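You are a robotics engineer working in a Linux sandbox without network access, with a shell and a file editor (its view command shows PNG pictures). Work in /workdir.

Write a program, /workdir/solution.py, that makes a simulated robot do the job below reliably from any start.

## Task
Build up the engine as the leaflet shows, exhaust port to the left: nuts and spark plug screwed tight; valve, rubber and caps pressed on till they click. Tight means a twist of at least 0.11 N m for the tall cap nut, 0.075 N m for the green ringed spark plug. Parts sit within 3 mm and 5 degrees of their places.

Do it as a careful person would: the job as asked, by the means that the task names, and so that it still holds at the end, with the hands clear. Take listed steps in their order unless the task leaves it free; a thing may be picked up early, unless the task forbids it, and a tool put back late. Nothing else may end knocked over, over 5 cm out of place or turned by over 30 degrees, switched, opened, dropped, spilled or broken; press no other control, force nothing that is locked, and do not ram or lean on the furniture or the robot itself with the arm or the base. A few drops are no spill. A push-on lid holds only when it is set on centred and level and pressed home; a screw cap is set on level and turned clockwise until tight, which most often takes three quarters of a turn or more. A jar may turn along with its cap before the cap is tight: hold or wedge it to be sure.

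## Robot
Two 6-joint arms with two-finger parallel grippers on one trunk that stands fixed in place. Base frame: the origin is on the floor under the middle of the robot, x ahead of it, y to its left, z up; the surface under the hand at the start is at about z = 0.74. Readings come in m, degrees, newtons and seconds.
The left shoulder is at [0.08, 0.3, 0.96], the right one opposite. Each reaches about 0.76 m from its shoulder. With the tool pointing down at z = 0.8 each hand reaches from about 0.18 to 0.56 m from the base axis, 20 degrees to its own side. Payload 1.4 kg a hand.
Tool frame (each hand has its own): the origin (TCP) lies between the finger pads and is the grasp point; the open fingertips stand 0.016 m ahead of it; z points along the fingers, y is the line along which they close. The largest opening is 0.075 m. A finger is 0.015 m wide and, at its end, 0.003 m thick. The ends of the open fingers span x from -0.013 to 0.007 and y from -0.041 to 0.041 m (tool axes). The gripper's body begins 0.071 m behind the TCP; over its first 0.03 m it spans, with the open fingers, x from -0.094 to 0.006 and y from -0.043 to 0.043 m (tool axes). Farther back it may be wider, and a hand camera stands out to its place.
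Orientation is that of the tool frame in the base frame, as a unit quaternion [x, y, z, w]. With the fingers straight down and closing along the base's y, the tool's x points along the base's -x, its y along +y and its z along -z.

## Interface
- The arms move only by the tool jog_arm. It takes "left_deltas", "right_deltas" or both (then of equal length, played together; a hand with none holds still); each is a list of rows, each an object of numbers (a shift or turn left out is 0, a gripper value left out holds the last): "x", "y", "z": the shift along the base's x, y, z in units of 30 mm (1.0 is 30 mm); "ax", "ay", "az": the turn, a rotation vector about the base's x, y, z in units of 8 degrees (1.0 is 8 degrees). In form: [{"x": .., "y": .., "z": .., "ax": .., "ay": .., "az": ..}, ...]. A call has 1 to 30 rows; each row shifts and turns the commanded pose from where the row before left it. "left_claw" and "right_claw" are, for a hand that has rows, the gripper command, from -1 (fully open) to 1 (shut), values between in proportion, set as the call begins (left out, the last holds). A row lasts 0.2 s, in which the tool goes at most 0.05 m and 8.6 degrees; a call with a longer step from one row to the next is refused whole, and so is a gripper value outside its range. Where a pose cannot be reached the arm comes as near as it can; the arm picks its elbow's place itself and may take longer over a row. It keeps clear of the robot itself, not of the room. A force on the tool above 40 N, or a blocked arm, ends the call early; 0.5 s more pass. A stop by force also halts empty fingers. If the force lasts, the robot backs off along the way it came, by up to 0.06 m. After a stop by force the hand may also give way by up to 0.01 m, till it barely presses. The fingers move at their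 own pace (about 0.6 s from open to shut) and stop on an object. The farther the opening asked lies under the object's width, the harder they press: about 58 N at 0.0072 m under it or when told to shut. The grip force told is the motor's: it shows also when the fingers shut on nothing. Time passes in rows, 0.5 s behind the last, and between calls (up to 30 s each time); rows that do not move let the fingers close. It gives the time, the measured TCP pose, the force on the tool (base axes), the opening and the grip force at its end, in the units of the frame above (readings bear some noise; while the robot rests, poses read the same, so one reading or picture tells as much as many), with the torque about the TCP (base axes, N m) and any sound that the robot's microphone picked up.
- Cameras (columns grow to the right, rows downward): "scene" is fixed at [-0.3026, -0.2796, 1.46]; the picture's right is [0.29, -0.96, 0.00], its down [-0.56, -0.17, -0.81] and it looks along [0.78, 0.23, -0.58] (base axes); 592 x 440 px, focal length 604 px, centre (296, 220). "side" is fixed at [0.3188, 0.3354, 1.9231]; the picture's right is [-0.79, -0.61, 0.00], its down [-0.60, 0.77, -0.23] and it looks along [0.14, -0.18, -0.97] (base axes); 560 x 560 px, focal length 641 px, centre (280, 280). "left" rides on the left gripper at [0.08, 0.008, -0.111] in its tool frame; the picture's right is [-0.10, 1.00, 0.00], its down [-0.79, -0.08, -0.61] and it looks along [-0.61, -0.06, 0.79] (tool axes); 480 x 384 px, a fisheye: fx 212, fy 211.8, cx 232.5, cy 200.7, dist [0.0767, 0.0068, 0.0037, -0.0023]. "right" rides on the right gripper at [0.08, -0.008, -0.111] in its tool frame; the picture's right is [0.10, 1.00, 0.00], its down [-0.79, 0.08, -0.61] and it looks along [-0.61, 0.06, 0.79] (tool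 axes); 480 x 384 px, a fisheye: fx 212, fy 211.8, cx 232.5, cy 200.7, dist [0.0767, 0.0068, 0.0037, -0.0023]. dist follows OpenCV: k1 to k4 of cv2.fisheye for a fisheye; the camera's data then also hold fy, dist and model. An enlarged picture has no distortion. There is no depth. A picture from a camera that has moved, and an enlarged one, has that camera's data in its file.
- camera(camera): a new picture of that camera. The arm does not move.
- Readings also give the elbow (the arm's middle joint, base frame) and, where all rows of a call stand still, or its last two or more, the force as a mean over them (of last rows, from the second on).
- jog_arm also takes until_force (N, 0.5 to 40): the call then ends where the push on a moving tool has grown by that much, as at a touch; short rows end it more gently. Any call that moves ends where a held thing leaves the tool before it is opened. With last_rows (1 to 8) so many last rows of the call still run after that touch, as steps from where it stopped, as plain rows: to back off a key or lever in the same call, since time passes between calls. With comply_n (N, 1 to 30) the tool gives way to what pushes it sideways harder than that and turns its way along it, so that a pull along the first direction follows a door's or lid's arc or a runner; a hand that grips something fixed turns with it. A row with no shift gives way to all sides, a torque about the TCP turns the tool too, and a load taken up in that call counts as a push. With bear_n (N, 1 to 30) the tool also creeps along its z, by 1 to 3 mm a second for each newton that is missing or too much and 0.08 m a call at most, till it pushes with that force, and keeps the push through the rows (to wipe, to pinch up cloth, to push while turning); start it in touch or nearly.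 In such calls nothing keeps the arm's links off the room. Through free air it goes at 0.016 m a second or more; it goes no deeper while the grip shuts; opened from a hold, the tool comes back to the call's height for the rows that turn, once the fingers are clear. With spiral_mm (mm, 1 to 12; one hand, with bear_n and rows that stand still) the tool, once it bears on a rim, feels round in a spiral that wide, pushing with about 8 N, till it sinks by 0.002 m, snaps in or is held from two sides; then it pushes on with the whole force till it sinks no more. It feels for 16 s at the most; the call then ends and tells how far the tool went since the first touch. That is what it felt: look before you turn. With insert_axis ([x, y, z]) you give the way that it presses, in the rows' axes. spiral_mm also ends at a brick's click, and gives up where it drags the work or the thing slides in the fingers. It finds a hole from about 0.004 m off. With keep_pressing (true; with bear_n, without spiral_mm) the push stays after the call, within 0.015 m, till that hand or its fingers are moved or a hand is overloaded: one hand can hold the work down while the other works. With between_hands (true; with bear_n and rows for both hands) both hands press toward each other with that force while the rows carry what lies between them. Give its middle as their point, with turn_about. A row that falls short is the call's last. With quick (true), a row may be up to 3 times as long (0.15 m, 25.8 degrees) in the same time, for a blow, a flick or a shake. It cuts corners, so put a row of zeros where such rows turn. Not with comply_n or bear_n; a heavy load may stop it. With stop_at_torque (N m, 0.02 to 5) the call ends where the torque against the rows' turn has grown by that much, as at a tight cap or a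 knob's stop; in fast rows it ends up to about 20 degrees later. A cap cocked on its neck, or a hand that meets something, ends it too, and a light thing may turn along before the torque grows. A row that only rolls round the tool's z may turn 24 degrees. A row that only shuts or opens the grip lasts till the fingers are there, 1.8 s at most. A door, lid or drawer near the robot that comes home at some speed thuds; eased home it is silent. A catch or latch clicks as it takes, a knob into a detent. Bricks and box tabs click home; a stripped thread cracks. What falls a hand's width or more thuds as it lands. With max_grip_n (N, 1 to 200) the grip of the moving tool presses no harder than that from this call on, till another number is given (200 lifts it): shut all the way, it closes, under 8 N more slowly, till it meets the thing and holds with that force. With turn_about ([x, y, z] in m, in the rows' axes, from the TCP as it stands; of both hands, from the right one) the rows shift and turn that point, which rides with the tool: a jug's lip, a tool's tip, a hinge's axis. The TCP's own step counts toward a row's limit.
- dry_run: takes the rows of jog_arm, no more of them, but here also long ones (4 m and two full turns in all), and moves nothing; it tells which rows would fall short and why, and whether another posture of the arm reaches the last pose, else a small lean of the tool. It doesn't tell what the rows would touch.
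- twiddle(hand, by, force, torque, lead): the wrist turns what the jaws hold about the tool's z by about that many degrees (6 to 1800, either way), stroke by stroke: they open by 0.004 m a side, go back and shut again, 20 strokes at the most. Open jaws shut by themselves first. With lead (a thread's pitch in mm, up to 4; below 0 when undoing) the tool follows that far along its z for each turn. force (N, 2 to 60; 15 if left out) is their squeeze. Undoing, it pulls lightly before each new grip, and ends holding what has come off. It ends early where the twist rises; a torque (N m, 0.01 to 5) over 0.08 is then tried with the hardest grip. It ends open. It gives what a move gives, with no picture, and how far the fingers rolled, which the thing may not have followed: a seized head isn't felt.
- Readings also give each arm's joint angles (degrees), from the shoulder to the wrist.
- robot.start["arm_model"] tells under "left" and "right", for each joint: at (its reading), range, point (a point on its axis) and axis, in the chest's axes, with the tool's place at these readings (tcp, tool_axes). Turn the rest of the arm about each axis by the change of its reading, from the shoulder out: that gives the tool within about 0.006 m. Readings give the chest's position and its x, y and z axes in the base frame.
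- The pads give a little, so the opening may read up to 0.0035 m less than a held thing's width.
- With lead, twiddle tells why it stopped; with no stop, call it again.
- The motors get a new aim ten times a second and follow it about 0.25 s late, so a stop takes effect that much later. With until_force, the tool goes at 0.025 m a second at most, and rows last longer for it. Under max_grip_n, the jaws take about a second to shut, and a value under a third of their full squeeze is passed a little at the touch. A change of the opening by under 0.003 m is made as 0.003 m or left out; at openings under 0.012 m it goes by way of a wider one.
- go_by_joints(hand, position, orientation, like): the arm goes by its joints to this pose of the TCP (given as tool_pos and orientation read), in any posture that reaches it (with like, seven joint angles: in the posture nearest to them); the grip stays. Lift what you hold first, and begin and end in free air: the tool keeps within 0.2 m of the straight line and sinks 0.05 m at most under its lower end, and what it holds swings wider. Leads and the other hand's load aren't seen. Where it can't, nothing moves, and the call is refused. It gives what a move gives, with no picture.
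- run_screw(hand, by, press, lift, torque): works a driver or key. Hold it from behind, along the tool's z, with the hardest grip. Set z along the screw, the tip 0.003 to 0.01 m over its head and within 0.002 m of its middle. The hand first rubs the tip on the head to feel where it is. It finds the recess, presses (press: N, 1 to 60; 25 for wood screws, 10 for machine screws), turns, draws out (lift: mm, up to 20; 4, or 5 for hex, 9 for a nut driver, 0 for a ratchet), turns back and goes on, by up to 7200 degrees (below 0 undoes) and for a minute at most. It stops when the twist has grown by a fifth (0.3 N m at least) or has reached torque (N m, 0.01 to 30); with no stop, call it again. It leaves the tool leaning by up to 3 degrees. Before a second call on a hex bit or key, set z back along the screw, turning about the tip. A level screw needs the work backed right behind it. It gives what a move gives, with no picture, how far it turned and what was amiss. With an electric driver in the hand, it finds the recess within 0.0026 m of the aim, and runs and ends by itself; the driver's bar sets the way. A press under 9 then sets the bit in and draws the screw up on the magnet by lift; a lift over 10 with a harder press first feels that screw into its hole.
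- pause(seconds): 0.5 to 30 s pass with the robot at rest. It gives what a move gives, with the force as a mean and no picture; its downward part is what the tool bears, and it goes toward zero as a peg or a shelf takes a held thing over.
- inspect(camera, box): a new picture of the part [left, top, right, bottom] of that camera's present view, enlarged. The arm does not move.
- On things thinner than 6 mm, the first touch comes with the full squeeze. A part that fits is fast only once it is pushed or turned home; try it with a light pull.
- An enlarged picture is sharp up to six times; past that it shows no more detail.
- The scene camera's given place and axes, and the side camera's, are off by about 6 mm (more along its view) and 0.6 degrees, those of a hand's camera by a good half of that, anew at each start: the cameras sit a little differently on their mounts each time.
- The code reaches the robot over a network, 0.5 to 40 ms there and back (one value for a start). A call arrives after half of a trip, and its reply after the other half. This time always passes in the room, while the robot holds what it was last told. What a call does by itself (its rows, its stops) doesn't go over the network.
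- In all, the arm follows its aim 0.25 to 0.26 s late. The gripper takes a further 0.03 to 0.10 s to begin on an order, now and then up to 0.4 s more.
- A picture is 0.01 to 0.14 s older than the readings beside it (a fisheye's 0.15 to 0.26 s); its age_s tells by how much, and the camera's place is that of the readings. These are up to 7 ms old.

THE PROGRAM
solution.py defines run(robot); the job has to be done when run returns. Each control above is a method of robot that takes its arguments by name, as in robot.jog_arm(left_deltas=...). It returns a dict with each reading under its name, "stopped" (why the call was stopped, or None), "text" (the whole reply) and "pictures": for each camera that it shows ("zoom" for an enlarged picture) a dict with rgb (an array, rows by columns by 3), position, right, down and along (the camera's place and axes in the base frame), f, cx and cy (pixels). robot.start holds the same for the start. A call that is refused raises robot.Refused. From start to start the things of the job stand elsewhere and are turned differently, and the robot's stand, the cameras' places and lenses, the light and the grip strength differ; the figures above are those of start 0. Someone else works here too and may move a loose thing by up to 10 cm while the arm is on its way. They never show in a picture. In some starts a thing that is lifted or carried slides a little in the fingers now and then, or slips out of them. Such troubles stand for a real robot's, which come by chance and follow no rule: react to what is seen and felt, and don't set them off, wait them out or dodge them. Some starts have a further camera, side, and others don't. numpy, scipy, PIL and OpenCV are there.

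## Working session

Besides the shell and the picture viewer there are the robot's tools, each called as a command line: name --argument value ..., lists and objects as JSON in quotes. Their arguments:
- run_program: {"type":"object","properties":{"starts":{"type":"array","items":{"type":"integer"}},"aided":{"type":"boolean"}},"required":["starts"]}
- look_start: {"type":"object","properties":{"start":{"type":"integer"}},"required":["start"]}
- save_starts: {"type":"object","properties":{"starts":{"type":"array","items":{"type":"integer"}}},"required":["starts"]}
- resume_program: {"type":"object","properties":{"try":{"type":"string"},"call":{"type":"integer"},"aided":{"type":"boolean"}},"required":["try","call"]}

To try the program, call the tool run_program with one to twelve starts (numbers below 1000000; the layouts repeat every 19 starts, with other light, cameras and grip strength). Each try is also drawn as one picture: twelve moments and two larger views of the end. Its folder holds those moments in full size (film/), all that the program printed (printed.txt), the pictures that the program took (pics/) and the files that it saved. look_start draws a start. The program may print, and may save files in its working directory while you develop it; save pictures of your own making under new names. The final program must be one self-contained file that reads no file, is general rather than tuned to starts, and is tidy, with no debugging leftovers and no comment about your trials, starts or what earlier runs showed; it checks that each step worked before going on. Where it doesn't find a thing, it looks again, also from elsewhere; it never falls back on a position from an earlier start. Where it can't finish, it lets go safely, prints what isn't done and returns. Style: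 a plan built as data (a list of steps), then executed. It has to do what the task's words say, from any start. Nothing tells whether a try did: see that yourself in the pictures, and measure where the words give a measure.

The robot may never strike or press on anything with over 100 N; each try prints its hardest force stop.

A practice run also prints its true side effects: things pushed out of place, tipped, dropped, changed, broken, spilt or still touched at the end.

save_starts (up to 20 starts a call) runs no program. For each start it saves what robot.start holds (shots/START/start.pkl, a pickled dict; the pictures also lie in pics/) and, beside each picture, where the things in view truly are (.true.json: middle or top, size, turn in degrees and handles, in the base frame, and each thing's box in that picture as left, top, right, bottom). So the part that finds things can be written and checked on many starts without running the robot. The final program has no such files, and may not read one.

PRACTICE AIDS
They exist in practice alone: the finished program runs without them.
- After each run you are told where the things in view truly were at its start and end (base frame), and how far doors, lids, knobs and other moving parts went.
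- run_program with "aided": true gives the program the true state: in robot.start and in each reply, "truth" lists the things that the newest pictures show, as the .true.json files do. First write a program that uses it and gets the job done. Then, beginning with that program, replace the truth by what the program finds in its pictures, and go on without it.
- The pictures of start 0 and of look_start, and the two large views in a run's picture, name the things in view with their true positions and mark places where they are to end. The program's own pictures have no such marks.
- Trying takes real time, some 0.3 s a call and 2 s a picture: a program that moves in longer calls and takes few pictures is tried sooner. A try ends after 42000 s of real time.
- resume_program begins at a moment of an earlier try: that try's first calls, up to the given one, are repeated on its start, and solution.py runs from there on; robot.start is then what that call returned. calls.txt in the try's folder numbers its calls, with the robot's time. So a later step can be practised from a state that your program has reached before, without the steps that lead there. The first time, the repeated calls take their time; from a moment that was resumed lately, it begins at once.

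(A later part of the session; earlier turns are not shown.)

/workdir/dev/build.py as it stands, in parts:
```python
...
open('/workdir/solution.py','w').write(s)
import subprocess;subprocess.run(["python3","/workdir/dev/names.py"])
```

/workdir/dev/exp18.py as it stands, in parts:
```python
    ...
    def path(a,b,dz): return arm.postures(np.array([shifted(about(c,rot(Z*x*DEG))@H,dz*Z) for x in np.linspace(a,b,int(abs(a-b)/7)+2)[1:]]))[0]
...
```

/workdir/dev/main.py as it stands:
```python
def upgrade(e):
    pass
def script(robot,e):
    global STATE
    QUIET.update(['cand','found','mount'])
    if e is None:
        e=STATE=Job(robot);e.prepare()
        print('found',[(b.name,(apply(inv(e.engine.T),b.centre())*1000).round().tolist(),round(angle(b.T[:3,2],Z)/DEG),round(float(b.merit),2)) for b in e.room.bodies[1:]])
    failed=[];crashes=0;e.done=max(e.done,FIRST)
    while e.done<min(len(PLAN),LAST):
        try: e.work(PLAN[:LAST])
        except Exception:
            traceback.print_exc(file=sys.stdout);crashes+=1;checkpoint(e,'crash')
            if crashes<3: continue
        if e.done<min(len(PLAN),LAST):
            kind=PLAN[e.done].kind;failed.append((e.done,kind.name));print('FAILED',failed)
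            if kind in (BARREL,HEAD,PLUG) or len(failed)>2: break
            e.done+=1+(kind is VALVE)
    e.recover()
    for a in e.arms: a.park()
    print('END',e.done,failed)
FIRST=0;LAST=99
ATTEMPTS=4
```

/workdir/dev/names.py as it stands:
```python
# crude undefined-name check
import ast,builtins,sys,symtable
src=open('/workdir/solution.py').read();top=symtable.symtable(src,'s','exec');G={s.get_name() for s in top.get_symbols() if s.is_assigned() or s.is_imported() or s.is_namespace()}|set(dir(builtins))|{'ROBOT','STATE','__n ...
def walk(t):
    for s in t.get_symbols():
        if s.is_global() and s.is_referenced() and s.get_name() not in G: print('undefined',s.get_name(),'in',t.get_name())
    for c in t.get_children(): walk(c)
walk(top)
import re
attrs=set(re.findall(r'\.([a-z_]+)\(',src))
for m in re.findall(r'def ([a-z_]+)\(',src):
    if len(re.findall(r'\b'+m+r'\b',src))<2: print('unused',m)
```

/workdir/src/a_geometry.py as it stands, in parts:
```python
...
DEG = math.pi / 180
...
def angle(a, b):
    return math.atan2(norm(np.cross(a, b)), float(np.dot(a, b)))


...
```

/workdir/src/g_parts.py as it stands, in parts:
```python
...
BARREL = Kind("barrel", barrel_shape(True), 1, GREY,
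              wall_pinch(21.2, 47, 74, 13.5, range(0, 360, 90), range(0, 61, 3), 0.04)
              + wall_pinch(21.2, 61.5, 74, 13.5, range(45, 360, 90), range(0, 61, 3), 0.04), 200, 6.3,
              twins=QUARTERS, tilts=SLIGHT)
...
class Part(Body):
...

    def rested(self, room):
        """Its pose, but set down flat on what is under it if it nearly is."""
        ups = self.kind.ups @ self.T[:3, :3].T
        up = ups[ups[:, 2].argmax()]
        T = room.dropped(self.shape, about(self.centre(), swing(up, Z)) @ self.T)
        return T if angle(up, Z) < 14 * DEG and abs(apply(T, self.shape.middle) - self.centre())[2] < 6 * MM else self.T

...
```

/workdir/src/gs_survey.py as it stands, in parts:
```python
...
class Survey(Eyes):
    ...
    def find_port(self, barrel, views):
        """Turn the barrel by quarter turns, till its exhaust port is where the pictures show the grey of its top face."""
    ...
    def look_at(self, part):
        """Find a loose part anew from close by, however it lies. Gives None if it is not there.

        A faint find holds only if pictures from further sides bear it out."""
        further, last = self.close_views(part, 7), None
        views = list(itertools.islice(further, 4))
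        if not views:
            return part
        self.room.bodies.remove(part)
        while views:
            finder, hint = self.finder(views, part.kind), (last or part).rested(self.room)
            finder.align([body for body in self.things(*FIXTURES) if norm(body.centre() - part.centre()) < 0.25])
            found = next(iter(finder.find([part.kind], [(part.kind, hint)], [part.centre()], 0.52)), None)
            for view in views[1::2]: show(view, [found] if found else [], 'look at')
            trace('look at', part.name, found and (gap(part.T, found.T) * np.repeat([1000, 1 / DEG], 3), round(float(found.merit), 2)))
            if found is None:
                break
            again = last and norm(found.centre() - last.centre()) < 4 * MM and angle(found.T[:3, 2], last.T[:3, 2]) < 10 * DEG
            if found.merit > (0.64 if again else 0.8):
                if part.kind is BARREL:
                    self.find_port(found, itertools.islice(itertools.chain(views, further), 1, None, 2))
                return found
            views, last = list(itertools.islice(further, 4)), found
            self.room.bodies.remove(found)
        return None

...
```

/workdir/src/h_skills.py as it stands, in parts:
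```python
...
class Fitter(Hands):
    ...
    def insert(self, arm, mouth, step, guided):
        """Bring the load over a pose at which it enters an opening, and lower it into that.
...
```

```bash
cd /workdir; cat > /tmp/e1.py <<'E'
import sys;sys.path.insert(0,'/workdir/dev');from sub import *
sub('src/gs_survey.py','''                if part.kind is BARREL:
                    self.find_port(found,''','''                found.T = found.rested(self.room, 4 * DEG)
                if part.kind is BARREL:
                    self.find_port(found,''')
sub('src/g_parts.py','def rested(self, room):','def rested(self, room, within=14 * DEG):')
sub('src/g_parts.py','angle(up, Z) < 14 * DEG and','angle(up, Z) < within and')
E
python3 /tmp/e1.py; cd dev; cat par.sh; cat t62.py | head -50; cat build.py; cat harness.py
```

```text
# par.sh script.py [layouts]: runs on two cores
s=$1;shift;L=${@:-0 1 2 3 4 5 6 7 8 9 10 11 12 13 14 15 16 17 18}
echo $L | tr ' ' '\n' | xargs -P 2 -n 1 python3 $s > /tmp/par.out 2>/tmp/par.err; sort -n /tmp/par.out | cut -c1-${W:-400}; tail -5 /tmp/par.err | cut -c1-200
exec(open('t30.py').read())
import time
np.set_printoptions(precision=2,suppress=True,linewidth=200)
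ONLY=os.environ.get('ONLY')
def feas(n):
    e=got(n);e.__class__=Job;out=[];t0=time.time();e.tips=None;e.tried=[];e.room.trunk=Room().trunk
    for a in e.arms: a.q=FOLDED;a.load=None
    for b in e.room.bodies:
        if isinstance(b,Part): b.shunned=0.
    for s in PLAN:
        parts=e.loose(s.kind)
        if not parts or s.bearer and not e.things(s.bearer): out.append(s.kind.name+':absent');continue
        best=([],np.inf,parts[0])
        if not ONLY or s.kind.name in ONLY.split(','):
            for p in parts:
                m,c=e.moves(s,p)
                if c<best[1]: best=m,c,p
                if c<4: break
            m,c,p=best
            if c>8 or len(m)>2 or ONLY or any(norm(rotvec(x.skew[:3,:3]))>.01 for x in m):
                r=min(norm((p.centre()-a.linkage.foot)[:2]) for a in e.arms)
                out.append(f"{s.kind.name}:{''.join(x.arm.side[0] for x in m)}/{c:.0f}"+(f"[r{r:.2f} x{p.centre()[0]:.2f} e{tuple(int(x) for x in apply(inv(e.engine.T),p.centre())*1000)} t{angle(p.T[:3,2],Z)/DEG:.0f}]" if not m else f'~{norm(rotvec(m[0].skew[:3,:3]))/DEG:.0f}'))
        p=best[2];p.T=e.seat(s);p.fitted=True
        if s.finish=='screw' and (not ONLY or s.kind.name in ONLY.split(',')):
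            try:
                a,P=e.stroke(p,e.seat(s),THREADS[s.kind])
                if len(P)<17: out.append(f"stroke{len(P)*7.5-7.5}")
            except Trouble: out.append('NOSTROKE '+s.kind.name)
    print(n,'%.0fs'%(time.time()-t0),' '.join(out),flush=True)
for n in map(int,sys.argv[1:]): feas(n)
import sys,glob
parts=sorted(glob.glob('/workdir/src/[a-z]*_*.py'))
s=''.join(open(f).read() for f in parts)
for f in sys.argv[1:]: s+='\n'+open(f).read()
compile(s,'solution.py','exec')
open('/workdir/solution.py','w').write(s)
import subprocess;subprocess.run(["python3","/workdir/dev/names.py"])
import pickle,time,traceback,glob,os,sys
np.set_printoptions(precision=2,suppress=True,linewidth=170)
QUIET=set()
def trace(tag,*a):
    if tag.strip() not in QUIET: print(ROBOT.n,tag,*[f'{x:.2f}' if isinstance(x,float) else x for x in a])
def G6(a,b): return gap(a,b)*np.repeat([1000,1/DEG],3)
def said(r): return ' / '.join(l[:90] for l in r['text'].split('\n') if not l.startswith(('left','right','chest')))
def describe(e,moves): return [(m.arm.side,'hold %d lean %.0f'%(m.hold,angle(m.grasp[:3,2],-Z)/DEG*np.sign(-m.grasp[2,0])),'skew %.0f'%(norm(rotvec(m.skew[:3,:3]))/DEG),round(m.opening*1000),apply(inv(e.engine.T),m.goal[:3,3]).round(2).tolist(),round(m.goal[2,2],1).item()) for m in moves]
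def record(tag,arm,path):
    with open('moves.pkl','ab') as f: pickle.dump((tag,arm.side,path[-4:],arm.q,arm.aim,arm.linkage.weight(arm.q),arm.load.name if arm.load else None,np.r_[arm.reply[arm.side+'_ft_force'],arm.reply[arm.side+'_ft_torque']]),f)
class Counted:
    def __init__(s,robot): s.robot=robot;s.start=robot.start;s.Refused=robot.Refused;s.n=0;s.last=robot.start;s.log=[]
    def __getattr__(s,k):
        f=getattr(s.robot,k)
        def call(**a):
            s.n+=1;r=f(**a)
            if 't' in r: s.last=r
            with open('replies.pkl','ab') as o: pickle.dump((s.n,k,{**r,'pictures':{c:{**P,'rgb':None} for c,P in r.get('pictures',{}).items()}}),o)
            with open('replies.txt','a') as o: o.write(f"{s.n} {k} {({x:(len(y) if x.endswith('deltas') else y) for x,y in a.items()})} stopped={r.get('stopped')} | "+' / '.join(l for l in r['text'].split('\n') if not l.startswith(('left_','right_','chest')))+'\n')
            return r
        return call
def _named():
    g={k:v for k,v in globals().items() if isinstance(v,(type,Shape)) or callable(v) and getattr(v,'__module__',None)==__name__ or type(v).__name__ in('Kind','Sort')}
    for k,v in list(g.items()):
        if type(v).__name__ in('Kind','Sort'): g[k+'.shape']=v.shape
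    g.update({f'F{k}':v for k,v in FINGERS.items()})
    return g
def checkpoint(state,label=''):
    names={id(v):k for k,v in _named().items()};names[id(ROBOT)]='ROBOT'
    class P(pickle.Pickler):
        def persistent_id(s,o): return names.get(id(o))
    r=ROBOT.last
    with open(f"ck_{r['t']:.1f}_{ROBOT.n}.pkl",'wb') as f:
        pickle.dump((np.r_[r['left_tool_pos'],r['right_tool_pos']],ROBOT.n),f);P(f).dump(state)
    print(f"CK call {ROBOT.n} t {r['t']:.0f} cpu {time.process_time():.0f} {label}")
def load_ck(path,robot=None):
    names=_named();names['ROBOT']=robot
    class U(pickle.Unpickler):
        def persistent_load(s,k): return names[k]
    with open(path,'rb') as f:
        n=pickle.load(f)[1];return U(f).load(),n
def restore():
    r=ROBOT.start
    if r['t']==0: return None
    if 'SNAP' in globals(): return from_snap(*SNAP)[0]
    here=np.r_[r['left_tool_pos'],r['right_tool_pos']]
    files=[f for f in sorted(glob.glob("/workdir/runs/*/ck_*.pkl"),reverse=True) if abs(float(f.split('ck_')[1].split('_')[0])-r['t'])<3+r['t']*.01]
    best=min(files,key=lambda f:round(norm(pickle.load(open(f,'rb'))[0]-here)*1000+.2*abs(float(f.split('ck_')[1].split('_')[0])-r['t']),1))
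    state,ROBOT.n=load_ck(best,ROBOT);print('resumed',best,r['t'],(pickle.load(open(best,'rb'))[0]-here)*1000)
    if 'upgrade' in globals(): upgrade(state)
    for a in state.arms: a.read(r)
    return state
def pack(view,**kw):
    a=view.arm
    return dict(rgb=cv2.imencode('.png',view.rgb)[1],f=view.f,cx=view.centre[0]+.5,cy=view.centre[1]+.5,hand=view.frame.parent.T.copy(),mount=view.frame.T.copy(),
        side=a.side,opening=a.opening,q=a.q.copy(),oq=a.other.q.copy(),ohand=a.other.hand.T.copy(),oopening=a.other.opening,**kw)
def show(view,bodies,name='',covers=()):
    im=(255*(view.rgb[...,::-1]/255.)**(1/1.3)).astype(np.uint8).copy()
    for k,b in enumerate(bodies):
        n,p,a=visible(view,b,covers,250,border=0)
        for u,v in view.project(apply(b.world(),p)): cv2.circle(im,(int(round(u*4)),int(round(v*4))),3,[(0,255,0),(255,255,0),(255,0,255),(0,255,255)][k%4],-1,cv2.LINE_AA,2)
    cv2.putText(im,f'{ROBOT.n} {name}',(4,14),0,.5,(0,255,255),1);cv2.imwrite(f'v{ROBOT.n:04d}_{len(glob.glob(f"v{ROBOT.n:04d}*"))}.jpg',im)
def run(robot):
    global ROBOT
    ROBOT=Counted(robot);out=sys.stdout;sys.stdout=open('log.txt','w',buffering=1)
    global STATE
    STATE=restore()
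    try: script(ROBOT,STATE)
    except Exception:
        traceback.print_exc(file=sys.stdout)
        if STATE is not None: checkpoint(STATE,'crash')
    sys.stdout.close();sys.stdout=out;print(''.join(open('log.txt').readlines()[-2:])[-200:])
SHAPES={}
def snap(tag,e,args):
    names={id(v):k for k,v in _named().items()};names[id(ROBOT)]='ROBOT'
    class P(pickle.Pickler):
        def persistent_id(s,o):
            if id(o) in names: return names[id(o)]
            if isinstance(o,np.ndarray) and o.dtype==np.uint8 and o.size>50000: return ('blank',o.shape)
            if isinstance(o,Shape):
                if id(o) not in SHAPES:
                    SHAPES[id(o)]=(len(SHAPES),o)
                    with open('shapes.pkl','ab') as f: pickle.dump(o.__dict__,f)
                return ('shape',SHAPES[id(o)][0])
    import io,zlib
    b=io.BytesIO();P(b).dump((e,args))
    with open('snaps.pkl','ab') as f: pickle.dump((tag,ROBOT.n,getattr(e,'done',0),zlib.compress(b.getvalue(),3)),f)
def _wrap(cls,name):
    f=getattr(cls,name)
    def g(self,*a,**k):
        if 'ROBOT' in globals() and not globals().get('OFFLINE'): snap(name,self,(a,k))
        return f(self,*a,**k)
    setattr(cls,name,g)
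for _n in ('line_up','orient','examine','examine_load','locate','gauge','get_level','look_at','moves','search','stroke','put_down','triangulate'): _wrap(Job,_n)
def from_snap(run,n):
    """state of the last snapshot taken at call n of a run"""
    import io,zlib
    def every(path):
        with open(f'/workdir/runs/{run}/{path}','rb') as f:
            while 1:
                try: yield pickle.load(f)
                except EOFError: return
    shapes=[]
    for d in every('shapes.pkl'): o=Shape.__new__(Shape);o.__dict__.update(d);shapes.append(o)
    x=[x for x in every('snaps.pkl') if x[1]==n][0];names=_named();names['ROBOT']=ROBOT
    class U(pickle.Unpickler):
        def persistent_load(u,k): return (np.zeros(k[1],np.uint8) if k[0]=='blank' else shapes[k[1]]) if isinstance(k,tuple) else names[k]
    e,(a,k)=U(io.BytesIO(zlib.decompress(x[3]))).load();ROBOT.n=n
    if 'upgrade' in globals(): upgrade(e)
    for arm in e.arms: arm.read(ROBOT.start)
    return e,a
```

```bash
cd /workdir/dev; sed -i 's/for a in e.arms: a.q=FOLDED;a.load=None/for a in e.arms: a.home=np.r_[math.copysign(45*DEG,a.linkage.foot[1]),FOLDED[1:]];a.q=a.home;a.load=None/' t62.py; cat t30.py | head -30; cp /tmp/par.out /tmp/par_old.out; timeout 570 bash par.sh t62.py
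```

```text
from sv import *
def got(n):
    G['ROBOT']=Fake(n);e=load_ck(f'/workdir/dev/sur/{n}.pkl',G['ROBOT'])[0];e.room.trunk.shape=trunk_shape();return e
def compare(n,e,verbose=True):
    out=e.found;T=truth(n);M=np.eye(4)
    for it in range(4):
        A=[];B=[]
        for t in T:
            c=[b for b in out if b.name==t['name']]
            if c and t['name'] not in('barrel','plug'):
                b=min(c,key=lambda b:norm(apply(M,b.centre())-t['centre']))
                if norm(apply(M,b.centre())-t['centre'])<[.05,.03,.012,.008][it]: A.append(b.centre()[:2]@[1,1j]);B.append(np.array(t['centre'][:2])@[1,1j])
        A=np.array(A);B=np.array(B);r=np.sum((B-B.mean())*np.conj(A-A.mean()));r/=abs(r);s=B.mean()-r*A.mean();M=pose((s.real,s.imag,0),rot(Z*np.angle(r)))
    bad=[]
    for t in T:
        c=[b for b in out if b.name==t['name']]
        if not c: continue
        b=min(c,key=lambda b:norm(apply(M,b.centre())-t['centre']));d=norm(apply(M,b.centre())-t['centre'])*1000;ti=angle(b.T[:3,2],Z)/DEG
        if d>(12 if b.name=='barrel' else 4) or (abs(ti-t['tilt'])>5): bad.append(f"{b.name} {d:.0f}mm {ti:.0f}/{t['tilt']}")
    if not verbose: return M
    print(n,'miss',[k.name for k in (BLOCK,BOARD,RACK,LEAFLET,OIL_CAP,VALVE,RUBBER,DOWEL,BASE_GASKET,BARREL,HEAD_GASKET,HEAD,WASHER,NUT,PLUG,PLUG_CAP) if sum(b.kind is k for b in out)<k.count],bad,'low',[(b.name,float(round(b.merit,2))) for b in out if b.merit<.88])
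if sys.argv[0]=='t30.py':
    for n in range(19): compare(n,got(n))
0 32s head:/inf[r0.74 x0.80 e(-424, -3, 16) t0]
1 56s head gasket:lr/10~0 washer:l/7~15 nut:rr/11~15 nut:absent
2 31s nut:rr/10~15 stroke90.0 plug cap:rl/7~15
3 29s barrel:llr/15~0 head:/inf[r0.74 x0.80 e(-422, 5, 16) t0]
4 25s barrel:lrr/24~0 head:/inf[r0.70 x0.75 e(-322, -7, 16) t0] stroke90.0 stroke90.0 nut:absent
5 29s head:/inf[r0.72 x0.76 e(-314, 8, 16) t0] nut:rr/8~0 plug cap:absent
6 34s oil cap:r/6~15 dowel:/inf[r0.67 x0.67 e(-238, 8, 7) t1] head:/inf[r0.74 x0.76 e(-326, 43, 16) t0]
7 17s oil cap:absent valve:absent rubber:absent dowel:rr/11~34 barrel:lll/10~0 head:/inf[r0.67 x0.72 e(-322, -15, 16) t0] stroke90.0 nut:absent plug:absent plug cap:absent
8 43s nut:ll/9~21 nut:/inf[r0.24 x0.28 e(118, -213, 6) t90] stroke90.0
9 33s dowel:l/4~15 stroke90.0
10 51s dowel:r/7~30 nut:lr/8~0 stroke90.0
11 28s barrel:lll/12~0 head:/inf[r0.74 x0.80 e(-422, 13, 16) t0]
12 60s washer:l/8~21 washer:r/8~15 nut:ll/13~34
13 37s head gasket:lr/9~0
14 31s barrel:lr/13~0 head:/inf[r0.73 x0.77 e(-352, 31, 16) t0] nut:/inf[r0.56 x0.58 e(-74, 49, 13) t91]
15 33s base gasket:l/14~0 head gasket:l/13~0 head:/inf[r0.68 x0.72 e(-372, 2, 16) t0]
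16 48s dowel:absent head gasket:lr/10~0 nut:/inf[r0.36 x0.32 e(-84, -94, 6) t90] nut:/inf[r0.36 x0.32 e(26, -95, 6) t90]
17 33s oil cap:lrr/16~0 head:/inf[r0.72 x0.78 e(-407, -13, 16) t0] stroke90.0
18 19s dowel:rr/9~0 barrel:rl/14~0 washer:absent washer:absent nut:/inf[r0.61 x0.60 e(-1, 103, 6) t90] nut:absent
```

```bash
cd /workdir/dev; sed -i 's/^FIRST=.*/FIRST=3;LAST=7/' main.py; python3 build.py harness.py main.py; rm -rf ../runs/073_start{38,44,58,62}/pics
```

```text
undefined SNAP in restore
unused __getattr__
unused pack
```

run_program --starts '[54,61]'

```text
start 54: the program ran to its end; ended at 658 s after 505 calls; force stops 0; side effects: none; picture: runs/074_start54/film.png
truly, at the start (base frame, m): base gasket middle [0.28, 0.164, 0.755], turned -97.0 degrees; copper head gasket middle [0.296, 0.283, 0.755], turned -97.0 degrees; finned barrel middle [0.44, 0.126, 0.777], turned 118.0 degrees; cylinder head middle [0.441, 0.286, 0.756], turned -80.0 degrees; hollow dowel middle [0.488, 0.005, 0.754], turned -15.0 degrees; hollow dowel middle [0.213, 0.069, 0.748], turned 175.0 degrees; thick washer middle [0.258, 0.025, 0.756], turned -90.0 degrees; thick washer middle [0.258, -0.025, 0.756], turned -90.0 degrees; thick washer middle [0.258, -0.075, 0.756], turned -90.0 degrees; thick washer middle [0.258, -0.125, 0.756], turned -90.0 degrees; tall cap nut middle [0.346, 0.045, 0.747], turned -179.0 degrees; tall cap nut middle [0.346, -0.067, 0.746], turned -166.0 degrees; tall cap nut middle [0.298, -0.101, 0.754], turned 91.0 degrees; tall cap nut middle [0.328, -0.135, 0.754], turned 5.0 degrees; green ringed spark plug middle [0.529, -0.198, 0.753], turned 0.0 degrees; plug cap middle [0.306, -0.273, 0.75], turned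 166.0 degrees
truly, at the end (base frame, m): base gasket middle [0.44, -0.04, 0.833], turned 180.0 degrees; copper head gasket middle [0.296, 0.284, 0.755], turned -97.0 degrees; finned barrel middle [0.44, -0.03, 0.86], turned -90.0 degrees; cylinder head middle [0.441, 0.286, 0.756], turned -80.0 degrees; hollow dowel middle [0.411, -0.011, 0.835], turned 77.0 degrees; hollow dowel middle [0.469, -0.069, 0.835], turned 96.0 degrees; thick washer middle [0.258, 0.025, 0.756], turned -90.0 degrees; thick washer middle [0.258, -0.025, 0.756], turned -90.0 degrees; thick washer middle [0.258, -0.075, 0.756], turned -90.0 degrees; thick washer middle [0.258, -0.125, 0.756], turned -90.0 degrees; tall cap nut middle [0.346, 0.045, 0.747], turned -179.0 degrees; tall cap nut middle [0.346, -0.067, 0.746], turned -166.0 degrees; tall cap nut middle [0.298, -0.101, 0.754], turned 91.0 degrees; tall cap nut middle [0.328, -0.135, 0.754], turned 5.0 degrees; green ringed spark plug middle [0.529, -0.198, 0.753], turned 0.0 degrees; plug cap middle [0.306, -0.273, 0.75], turned 166.0 degrees
CK call 502 t 647 cpu 115 done 7 barrel
END 7 []

start 61: the program ran to its end; ended at 680 s after 527 calls; force stops 0; side effects: none; picture: runs/074_start61/film.png
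truly, at the start (base frame, m): base gasket middle [0.569, 0.177, 0.755], turned -125.0 degrees; copper head gasket middle [0.637, 0.275, 0.755], turned -125.0 degrees; finned barrel middle [0.659, -0.001, 0.777], turned -9.0 degrees; cylinder head middle [0.751, 0.141, 0.756], turned -94.0 degrees; hollow dowel middle [0.561, 0.042, 0.748], turned -7.0 degrees; hollow dowel middle [0.341, 0.056, 0.748], turned 175.0 degrees; thick washer middle [0.448, 0.083, 0.756], turned -135.0 degrees; thick washer middle [0.412, 0.047, 0.756], turned -135.0 degrees; thick washer middle [0.377, 0.012, 0.756], turned -135.0 degrees; thick washer middle [0.342, -0.023, 0.756], turned -135.0 degrees; tall cap nut middle [0.433, 0.14, 0.747], turned 21.0 degrees; tall cap nut middle [0.442, 0.018, 0.761], turned -135.0 degrees; tall cap nut middle [0.421, -0.037, 0.754], turned -42.0 degrees; tall cap nut middle [0.373, -0.082, 0.754], turned -158.0 degrees; green ringed spark plug middle [0.326, -0.17, 0.75], turned 35.0 degrees; plug cap middle [0.509, -0.366, 0.75], turned -61.0 degrees
truly, at the end (base frame, m): base gasket middle [0.53, -0.092, 0.833], turned -135.0 degrees; copper head gasket middle [0.637, 0.275, 0.755], turned -125.0 degrees; finned barrel middle [0.538, -0.084, 0.861], turned -135.0 degrees; cylinder head middle [0.751, 0.141, 0.756], turned -94.0 degrees; hollow dowel middle [0.53, -0.133, 0.835], turned 17.0 degrees; hollow dowel middle [0.53, -0.051, 0.835], turned -134.0 degrees; thick washer middle [0.448, 0.083, 0.756], turned -135.0 degrees; thick washer middle [0.412, 0.047, 0.756], turned -135.0 degrees; thick washer middle [0.377, 0.012, 0.756], turned -135.0 degrees; thick washer middle [0.342, -0.023, 0.756], turned -135.0 degrees; tall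 cap nut middle [0.433, 0.14, 0.747], turned 21.0 degrees; tall cap nut middle [0.442, 0.018, 0.761], turned -135.0 degrees; tall cap nut middle [0.421, -0.037, 0.754], turned -42.0 degrees; tall cap nut middle [0.373, -0.082, 0.754], turned -158.0 degrees; green ringed spark plug middle [0.326, -0.17, 0.75], turned 35.0 degrees; plug cap middle [0.509, -0.366, 0.75], turned -61.0 degrees
CK call 524 t 670 cpu 112 done 7 barrel
END 7 []
```

```bash
cd /workdir/runs; grep -h "plan \|look at\|^[a-z]\|port\|put down" 074_start54/log.txt 074_start61/log.txt | grep -v "^found" | cut -c1-190; cat ../dev/dig.py | head -40; cat ../src/f_start.py
```

```text
142 look at dowel (array([ 0.32,  2.45,  0.26,  0.55,  0.01, -0.  ]), 0.84)
142 plan dowel 4.10 [('right', 'hold 12 lean -24', 'skew 0', 24, [0.03, 0.03, 0.09], 1.0)]
227 look at dowel (array([-0.91, -0.27,  0.23,  0.61, -0.68,  0.13]), 0.91)
227 plan dowel 4.28 [('left', 'hold 24 lean 48', 'skew 0', 24, [-0.03, -0.03, 0.09], 1.0)]
283 look at base gasket (array([-2.43, -1.88, -0.04, -0.12,  0.08, -0.07]), 1.1)
283 plan base gasket 2.51 [('right', 'hold 7 lean 18', 'skew 0', 31, [0.0, 0.0, 0.14], 1.0)]
375 look at nut (array([-0.96, -0.55,  0.09,  0.01, -0.77,  0.02]), 1.11)
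381 look at barrel (array([57.76, 11.27,  0.07, -0.01, -0.48, 90.27]), 1.18)
381 port [0.25 0.05 0.04 0.4 ] [10 46 65 15]
381 port [0.25 0.02 0.02 0.4 ] [ 10 101 120  15]
385 port [0.15 0.02 0.03 0.69] [ 17 130 175  70]
385 plan barrel 3.21 [('left', 'hold 133 lean 21', 'skew 0', 42, [-0.18, 0.04, 0.0], 1.0), ('left', 'hold 95 lean 33', 'skew 0', 42, [0.0, -0.0, 0.08], 1.0)]
405 put down True [ 6.27 -1.58  2.6  -0.63 -1.11  0.29]
415 look at barrel (array([-2.57, -0.21,  0.15,  0.26,  0.02,  0.06]), 1.22)
415 port [0.25 0.04 0.12 0.16] [10 65 65 24]
415 port [0.29 0.02 0.08 0.16] [ 43 120 116  24]
419 port [0.15 0.02 0.06 0.05] [ 98 167 160  77]
423 port [0.25 0.01 0.06 0.05] [153 222 160  77]
427 port [0.19 0.01 0.06 0.04] [208 277 163 106]
431 port [0.25 0.01 0.04 0.02] [246 300 218 161]
435 port [0.3  0.01 0.04 0.02] [296 355 238 161]
435 plan barrel 0.46 [('left', 'hold 95 lean 33', 'skew 0', 42, [0.0, -0.0, 0.08], 1.0)]
109 look at dowel (array([-1.96,  1.3 ,  0.44,  0.35, -0.41, -7.39]), 1.02)
109 plan dowel 1.47 [('right', 'hold 23 lean 42', 'skew 0', 24, [0.03, 0.03, 0.09], 1.0)]
180 look at dowel (array([-1.68, -1.48,  0.16, -0.05, -0.55,  3.75]), 1.0)
180 plan dowel 1.33 [('left', 'hold 24 lean 48', 'skew 0', 24, [-0.03, -0.03, 0.09], 1.0)]
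228 look at base gasket (array([-1.  , -1.49,  0.03,  0.23,  0.17,  0.  ]), 1.05)
228 plan base gasket 2.07 [('left', 'hold 27 lean 48', 'skew 0', 31, [-0.0, 0.0, 0.14], 1.0)]
300 look at barrel (array([-0.85,  0.7 , -0.21,  0.06,  0.24, -0.1 ]), 1.15)
300 port [0.57 0.04 0.25 0.25] [65 65 10 10]
300 plan barrel 24.57 [('left', 'hold 58 lean 48', 'skew 0', 43, [-0.16, -0.02, 0.0], 1.0), ('right', 'hold 99 lean 45', 'skew 0', 43, [0.47, 0.27, 0.0], 1.0), ('right', 'hold 137 lean 33', 
323 put down False [ 4.29  2.28  1.47 -0.39 -0.61  0.49]
333 look at barrel (array([-1.17,  0.69, -0.03,  0.21,  0.13,  0.94]), 1.18)
333 port [0.79 0.06 0.25 0.06] [65 49 10 50]
333 plan barrel 17.67 [('left', 'hold 161 lean 42', 'skew 0', 42, [-0.16, -0.02, -0.0], 1.0), ('right', 'hold 99 lean 45', 'skew 0', 43, [0.47, 0.27, 0.0], 1.0), ('right', 'hold 137 lean 33'
366 put down False [ 2.39  0.45  0.11 -0.03 -0.49  0.02]
376 look at barrel (array([ 0.69, -4.38, -0.18,  0.15,  0.33, -0.67]), 1.2)
376 port [0.34 0.06 0.25 0.05] [65 49 10 49]
376 port [0.46 0.03 0.25 0.05] [120 104  10  49]
380 port [0.46 0.03 0.25 0.03] [175 104  10  99]
384 port [0.54 0.02 0.17 0.02] [230 146  15 154]
384 plan barrel 16.19 [('left', 'hold 223 lean 39', 'skew 0', 57, [-0.16, -0.02, 0.0], 1.0), ('right', 'hold 99 lean 45', 'skew 0', 43, [0.47, 0.27, 0.0], 1.0), ('right', 'hold 137 lean 33',
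407 put down True [ 6.43  0.25  0.11 -0.52 -0.95  0.11]
417 look at barrel (array([-4.65,  2.18, -0.1 ,  0.14, -0.01, -0.03]), 1.17)
417 port [0.45 0.04 0.25 0.25] [65 65 10 10]
417 port [0.42 0.03 0.25 0.04] [120  92  10  65]
421 port [0.45 0.03 0.04 0.04] [147 124  65  65]
421 plan barrel 10.45 [('right', 'hold 99 lean 45', 'skew 0', 43, [0.47, 0.27, -0.0], 1.0), ('right', 'hold 137 lean 33', 'skew 0', 42, [-0.0, 0.0, 0.08], 1.0)]
439 put down True [ 0.65 -5.79  4.47 -1.13 -0.46 -0.52]
449 look at barrel (array([ 0.52,  1.98,  0.36, -0.35,  0.22,  0.  ]), 1.13)
449 port [0.51 0.04 0.07 0.25] [50 65 43 10]
449 plan barrel 0.39 [('right', 'hold 137 lean 33', 'skew 0', 42, [-0.0, -0.0, 0.08], 1.0)]
import sys,glob,re
for d in sorted(glob.glob(f'/workdir/runs/{sys.argv[1]}_*'),key=lambda d:int(d.split('start')[1])):
    out=[];last=0;prev=None
    for l in open(d+'/log.txt'):
        m=re.match(r'CK call (\d+) t \d+ cpu \d+ (.*)',l)
        if m:
            n=int(m[1])
            if m[2].startswith(('done','surveyed')): out.append(f"{m[2].split()[1] if m[2][0]=='d' else 'S'}:{n-last}");last=n
            elif m[2] in('trouble','crash'): out.append(f'@{n}')
        elif re.match(r'[a-z ]+: |<run_path>|\w+Error',l):
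            s=re.sub(r'the (oil cap|valve|rubber|dowel|base gasket|barrel|head gasket|head|washer|nut|plug cap|plug)\b','it',l.strip())[:75]
            out.append('["]' if s==prev else f'[{s}]');prev=s
        elif l.startswith('FAILED'): out.append('FAIL');last=n
    print(d.split('start')[1]+':',' '.join(out))
# ---------------------------------------------------------------- getting one's bearings

def lock(view, engine, frame, covers=(), turn_by=8, reach=24):
    """Find a badly known frame that carries the camera by the engine's edges. Gives the match."""
    start, results = frame.T.copy(), []
    ray = unit(engine.centre() - view.eye())
    motions = [about(view.eye(), rot(ray * a * DEG)) for a in range(-turn_by, turn_by + 1, 2)]
    for _, motion, glance in guesses(view, engine, covers, motions, reach, 5, keep=2):
        frame.T = start.copy()
        move_frame(frame, inv(glance @ motion))
        fit([(view, engine)], [frame], covers, reach=12 * MM)
        match, count = fit([(view, engine)], [frame], covers, 5 * MM)[0]
        results.append((match * min(count / 150, 1), frame.T.copy(), frame.spread))
    match, frame.T, frame.spread = max(results, key=lambda result: result[0])
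    return match


def spot_engine(view):
    """The engine, found by its red plate, and how well it matches."""
    cell = 4 * MM
    grid = np.stack(np.broadcast_arrays(np.arange(0.15, 0.95, cell)[None], np.arange(-0.7, 0.7, cell)[:, None], TABLE), -1)
    colour = tint(cv2.remap(view.soft, view.project(grid).astype(np.float32), None, cv2.INTER_LINEAR))
    red = ((colour[..., 0] > 0.5) & (colour[..., 1] < 0.5 * colour[..., 0])).astype(np.uint8)
    red = cv2.morphologyEx(red, cv2.MORPH_OPEN, np.ones((2, 2), np.uint8))
    blobs = cv2.connectedComponents(cv2.dilate(red, np.ones((9, 9), np.uint8)))[1] * red
    sizes = np.bincount(blobs.ravel(), minlength=2)
    best, shape = (None, 0.0), engine_shape()
    for number in 1 + np.argsort(-sizes[1:])[:3]:
        if sizes[number] < 100:
            break
        points = grid[blobs == number]
        middle = (points.min(0) + points.max(0)) / 2
        tries = []
        for yaw in np.arange(-200, 21, 5) * DEG:
            body = Body("engine", shape, pose(middle - 0.055 * compass(yaw), rot(Z * yaw)))
            tries.append(guesses(view, body, [], [np.eye(4)], 16, 4)[0] + (body,))
        for _, _, glance, body in sorted(tries, key=lambda item: -item[0])[:3]:
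            body.T[:3, 3] = view.on_level(view.project(apply(glance, body.T[:3, 3])), TABLE)
            start = body.doubt((0.05, 0.05, 0.02), (0.05, 0.05, 0.2)).T.copy()
            fit([(view, body)], [body], reach=15 * MM)
            match, count = fit([(view, body)], [body], reach=7 * MM)[0]
            if match * min(count / 150, 1) > best[1] and norm(body.T[:3, 3] - start[:3, 3]) < 0.08:
                best = body, match * min(count / 150, 1)
        if best[1] > 0.6:
            break
    return best


def find_mount(arm):
    """Find how the camera sits on the hand from the look of the fingers."""
    camera, pairs, results = Frame(arm.mount).doubt(4 * MM, 0.3 * DEG), [], []
    for opening in (0.07, 0.03):
        arm.jaws(opening, rows=3)
        view = arm.picture(apply(arm.hand.T, [0, 0, -0.015]), 0.075)
        view.frame, view.covers = camera, [Body("palm", PALM, np.eye(4), halo=3 * MM)]
        pairs += [(view, Body("finger", finger.shape, finger.T)) for finger in arm.fingers]
    for offset in itertools.product((-9, -3, 3, 9), (-5, 5), (-6, 6)):
        camera.T = nudge(arm.mount, np.r_[offset, 0, 0, 0] * MM)
        fit(pairs, [camera], reach=7 * MM)
        results.append((min(match for match, _ in fit(pairs, [camera])), camera.T))
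    match, T = max(results, key=lambda result: result[0])
    trace('mount', np.array([m for m, _ in results]), between(arm.mount, T)[:3] * 1000)
    if match > 0.55:
        arm.mount = T
    return match > 0.55


BENCH = (-0.57, -0.247), (0.55, 0.44)


def unknown_shape():
    """The space that is kept out of till the things on the bench have been seen."""
    s = Shape(50)
    s.box((-600, -260, 0), (600, 450, 190), "grey")
    s.solid([(x, y, z) for x in (-560, 130) for y, z in ((100, 0), (250, 380), (450, 380), (450, 0))], "grey")
    return s.finish()


class Eyes:
    """What the two hand cameras find out about the arms and the engine."""

    def __init__(self, robot):
        self.robot, self.room = robot, Room()
        self.arms = [Arm(robot, side, self.room) for side in ("left", "right")]
        self.arms[0].other, self.arms[1].other = self.arms[::-1]
        self.engine, self.sightings = None, []

    def place(self, x, y, z=0.0):
        """A point given in mm in the engine's frame."""
        return apply(self.engine.T, np.array([x, y, z]) * MM)

    def set_engine(self, engine):
        """Stand the engine level on the bench; the bench's walls go with it."""
        engine.T = pose((*engine.T[:2, 3], TABLE), rot(Z * heading(engine.T[:3, 0])))
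        self.engine = self.room.engine = engine
        right, back = engine.T[:3, 0], engine.T[:3, 1]
        self.room.walls = np.array([np.r_[right, -right @ apply(engine.T, (*BENCH[0], 0))],
                                    np.r_[-back, back @ apply(engine.T, (*BENCH[1], 0))]])

    def wide_views(self):
        for arm in self.arms:
            yield arm.picture(np.array([0.48, 0.3 * arm.linkage.foot[1], TABLE]), 0.24)
        for name, picture in self.robot.start["pictures"].items():
            if name not in ("left", "right"):
                twice = {key: 2 * picture[key] for key in ("f", "cx", "cy")}
                twice["rgb"] = cv2.resize(picture["rgb"], None, fx=2, fy=2, interpolation=cv2.INTER_CUBIC)
                axes = rot(rotvec(np.c_[picture["right"], picture["down"], picture["along"]]))
                yield View(twice, Frame(pose(picture["position"], axes)))
        for swivel in (25, 0, 50, -20):
            for arm in self.arms:
                yaw = -math.copysign(swivel * DEG, arm.linkage.foot[1])
                spot = arm.linkage.foot * [1, 1, 0] + 0.28 * compass(yaw) + 1.06 * Z
                arm.travel(arm.postures(pose(spot, stance(yaw, 20 * DEG)))[0], rest=3)
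                yield arm.picture(spot * [1, 1, 0] + 0.15 * compass(yaw) + TABLE * Z, 0.24)
                arm.park()

    def find_engine(self):
        best = None, 0.0
        for count, view in enumerate(self.wide_views()):
            best = max(best, spot_engine(view), key=lambda found: found[1])
            if best[1] > 0.8 or (best[1] > 0.7 and count > 2):
                return best[0]
        if best[1] < 0.5:
            raise Trouble("the engine is not to be seen")
        return best[0]

    def covers(self, arm):
        """What may hide things from an arm's camera."""
        return [body for body in self.room.bodies if body.name != "unknown"] + arm.other.cover()

    def sight(self, arm, rough=False):
        """Take a picture of the engine and learn from it where the hand is. Tells whether that worked."""
        view = arm.picture(self.place(45, 0, 80), 0.15)
        arm.hand.doubt(0.03 if rough else 0.004, 0.08 if rough else 0.02)
        match = lock(view, self.engine, arm.hand, self.covers(arm), *((8, 24) if rough else (0, 8)))
        if match < 0.7:
            arm.read(arm.reply)
            return False
        self.sightings.append((arm.linkage, arm.q, arm.slack, inv(self.engine.T) @ arm.hand.T, arm.hand.spread / 8))
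        return True

    def study(self, arm, views=7):
        """Look at the engine from postures that tell most about the arm's errors."""
        target, done = self.place(45, 0, 70), 0
        for _ in range(2 * views):
            postures = arm.viewpoints(target, (0.27, 0.36), (35, 90))[0]
            postures = postures[thinned(len(postures), 150)]
            doubts = []
            for q in postures:
                influence = arm.linkage.influence(q, np.zeros(6))[1] * np.array([1, 1, 1, 0.15, 0.15, 0.15])[:, None]
                doubts.append(math.log(np.trace(influence @ arm.linkage.spread @ influence.T))
                              - (0.35 if done else 3) * norm((q - arm.q) * JOINT_COST))
            for q in postures[np.argsort(doubts)[::-1]]:
                if norm(q - arm.q) > 0.3 and arm.free(q[None]) > 0.025 and (done > 1 or arm.linkage.true(q)[2][2, 3] > 1.01):
                    arm.travel(q, rest=3)
                    break
            if self.sight(arm, rough=done < 3):
                done += 1
                calibrate(self.sightings, self.engine, True)
                self.set_engine(self.engine)
                arm.read(arm.reply)
            if done == views:
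                return
        if done < 4:
            raise Trouble(f"the {arm.side} camera does not make out the engine")

    def get_bearings(self):
        """Lift the hands, find the engine and learn the errors of the arms and cameras."""
        for arm in self.arms:
            arm.glide(pose(arm.hand.T[:3, 3] + [-0.01, 0, 0.13], stance(0.0, 8 * DEG)), step=0.03)
            if not find_mount(arm):
                arm.glide(shifted(arm.hand.T, [-0.04, 0, 0.02]), step=0.03)
                find_mount(arm)
            arm.jaws(0.06)
        self.set_engine(self.find_engine())
        self.room.bodies = [self.engine, Body("unknown", unknown_shape(), np.eye(4), self.engine)]
        for arm in self.arms:
            arm.other.park()
            self.study(arm)
```

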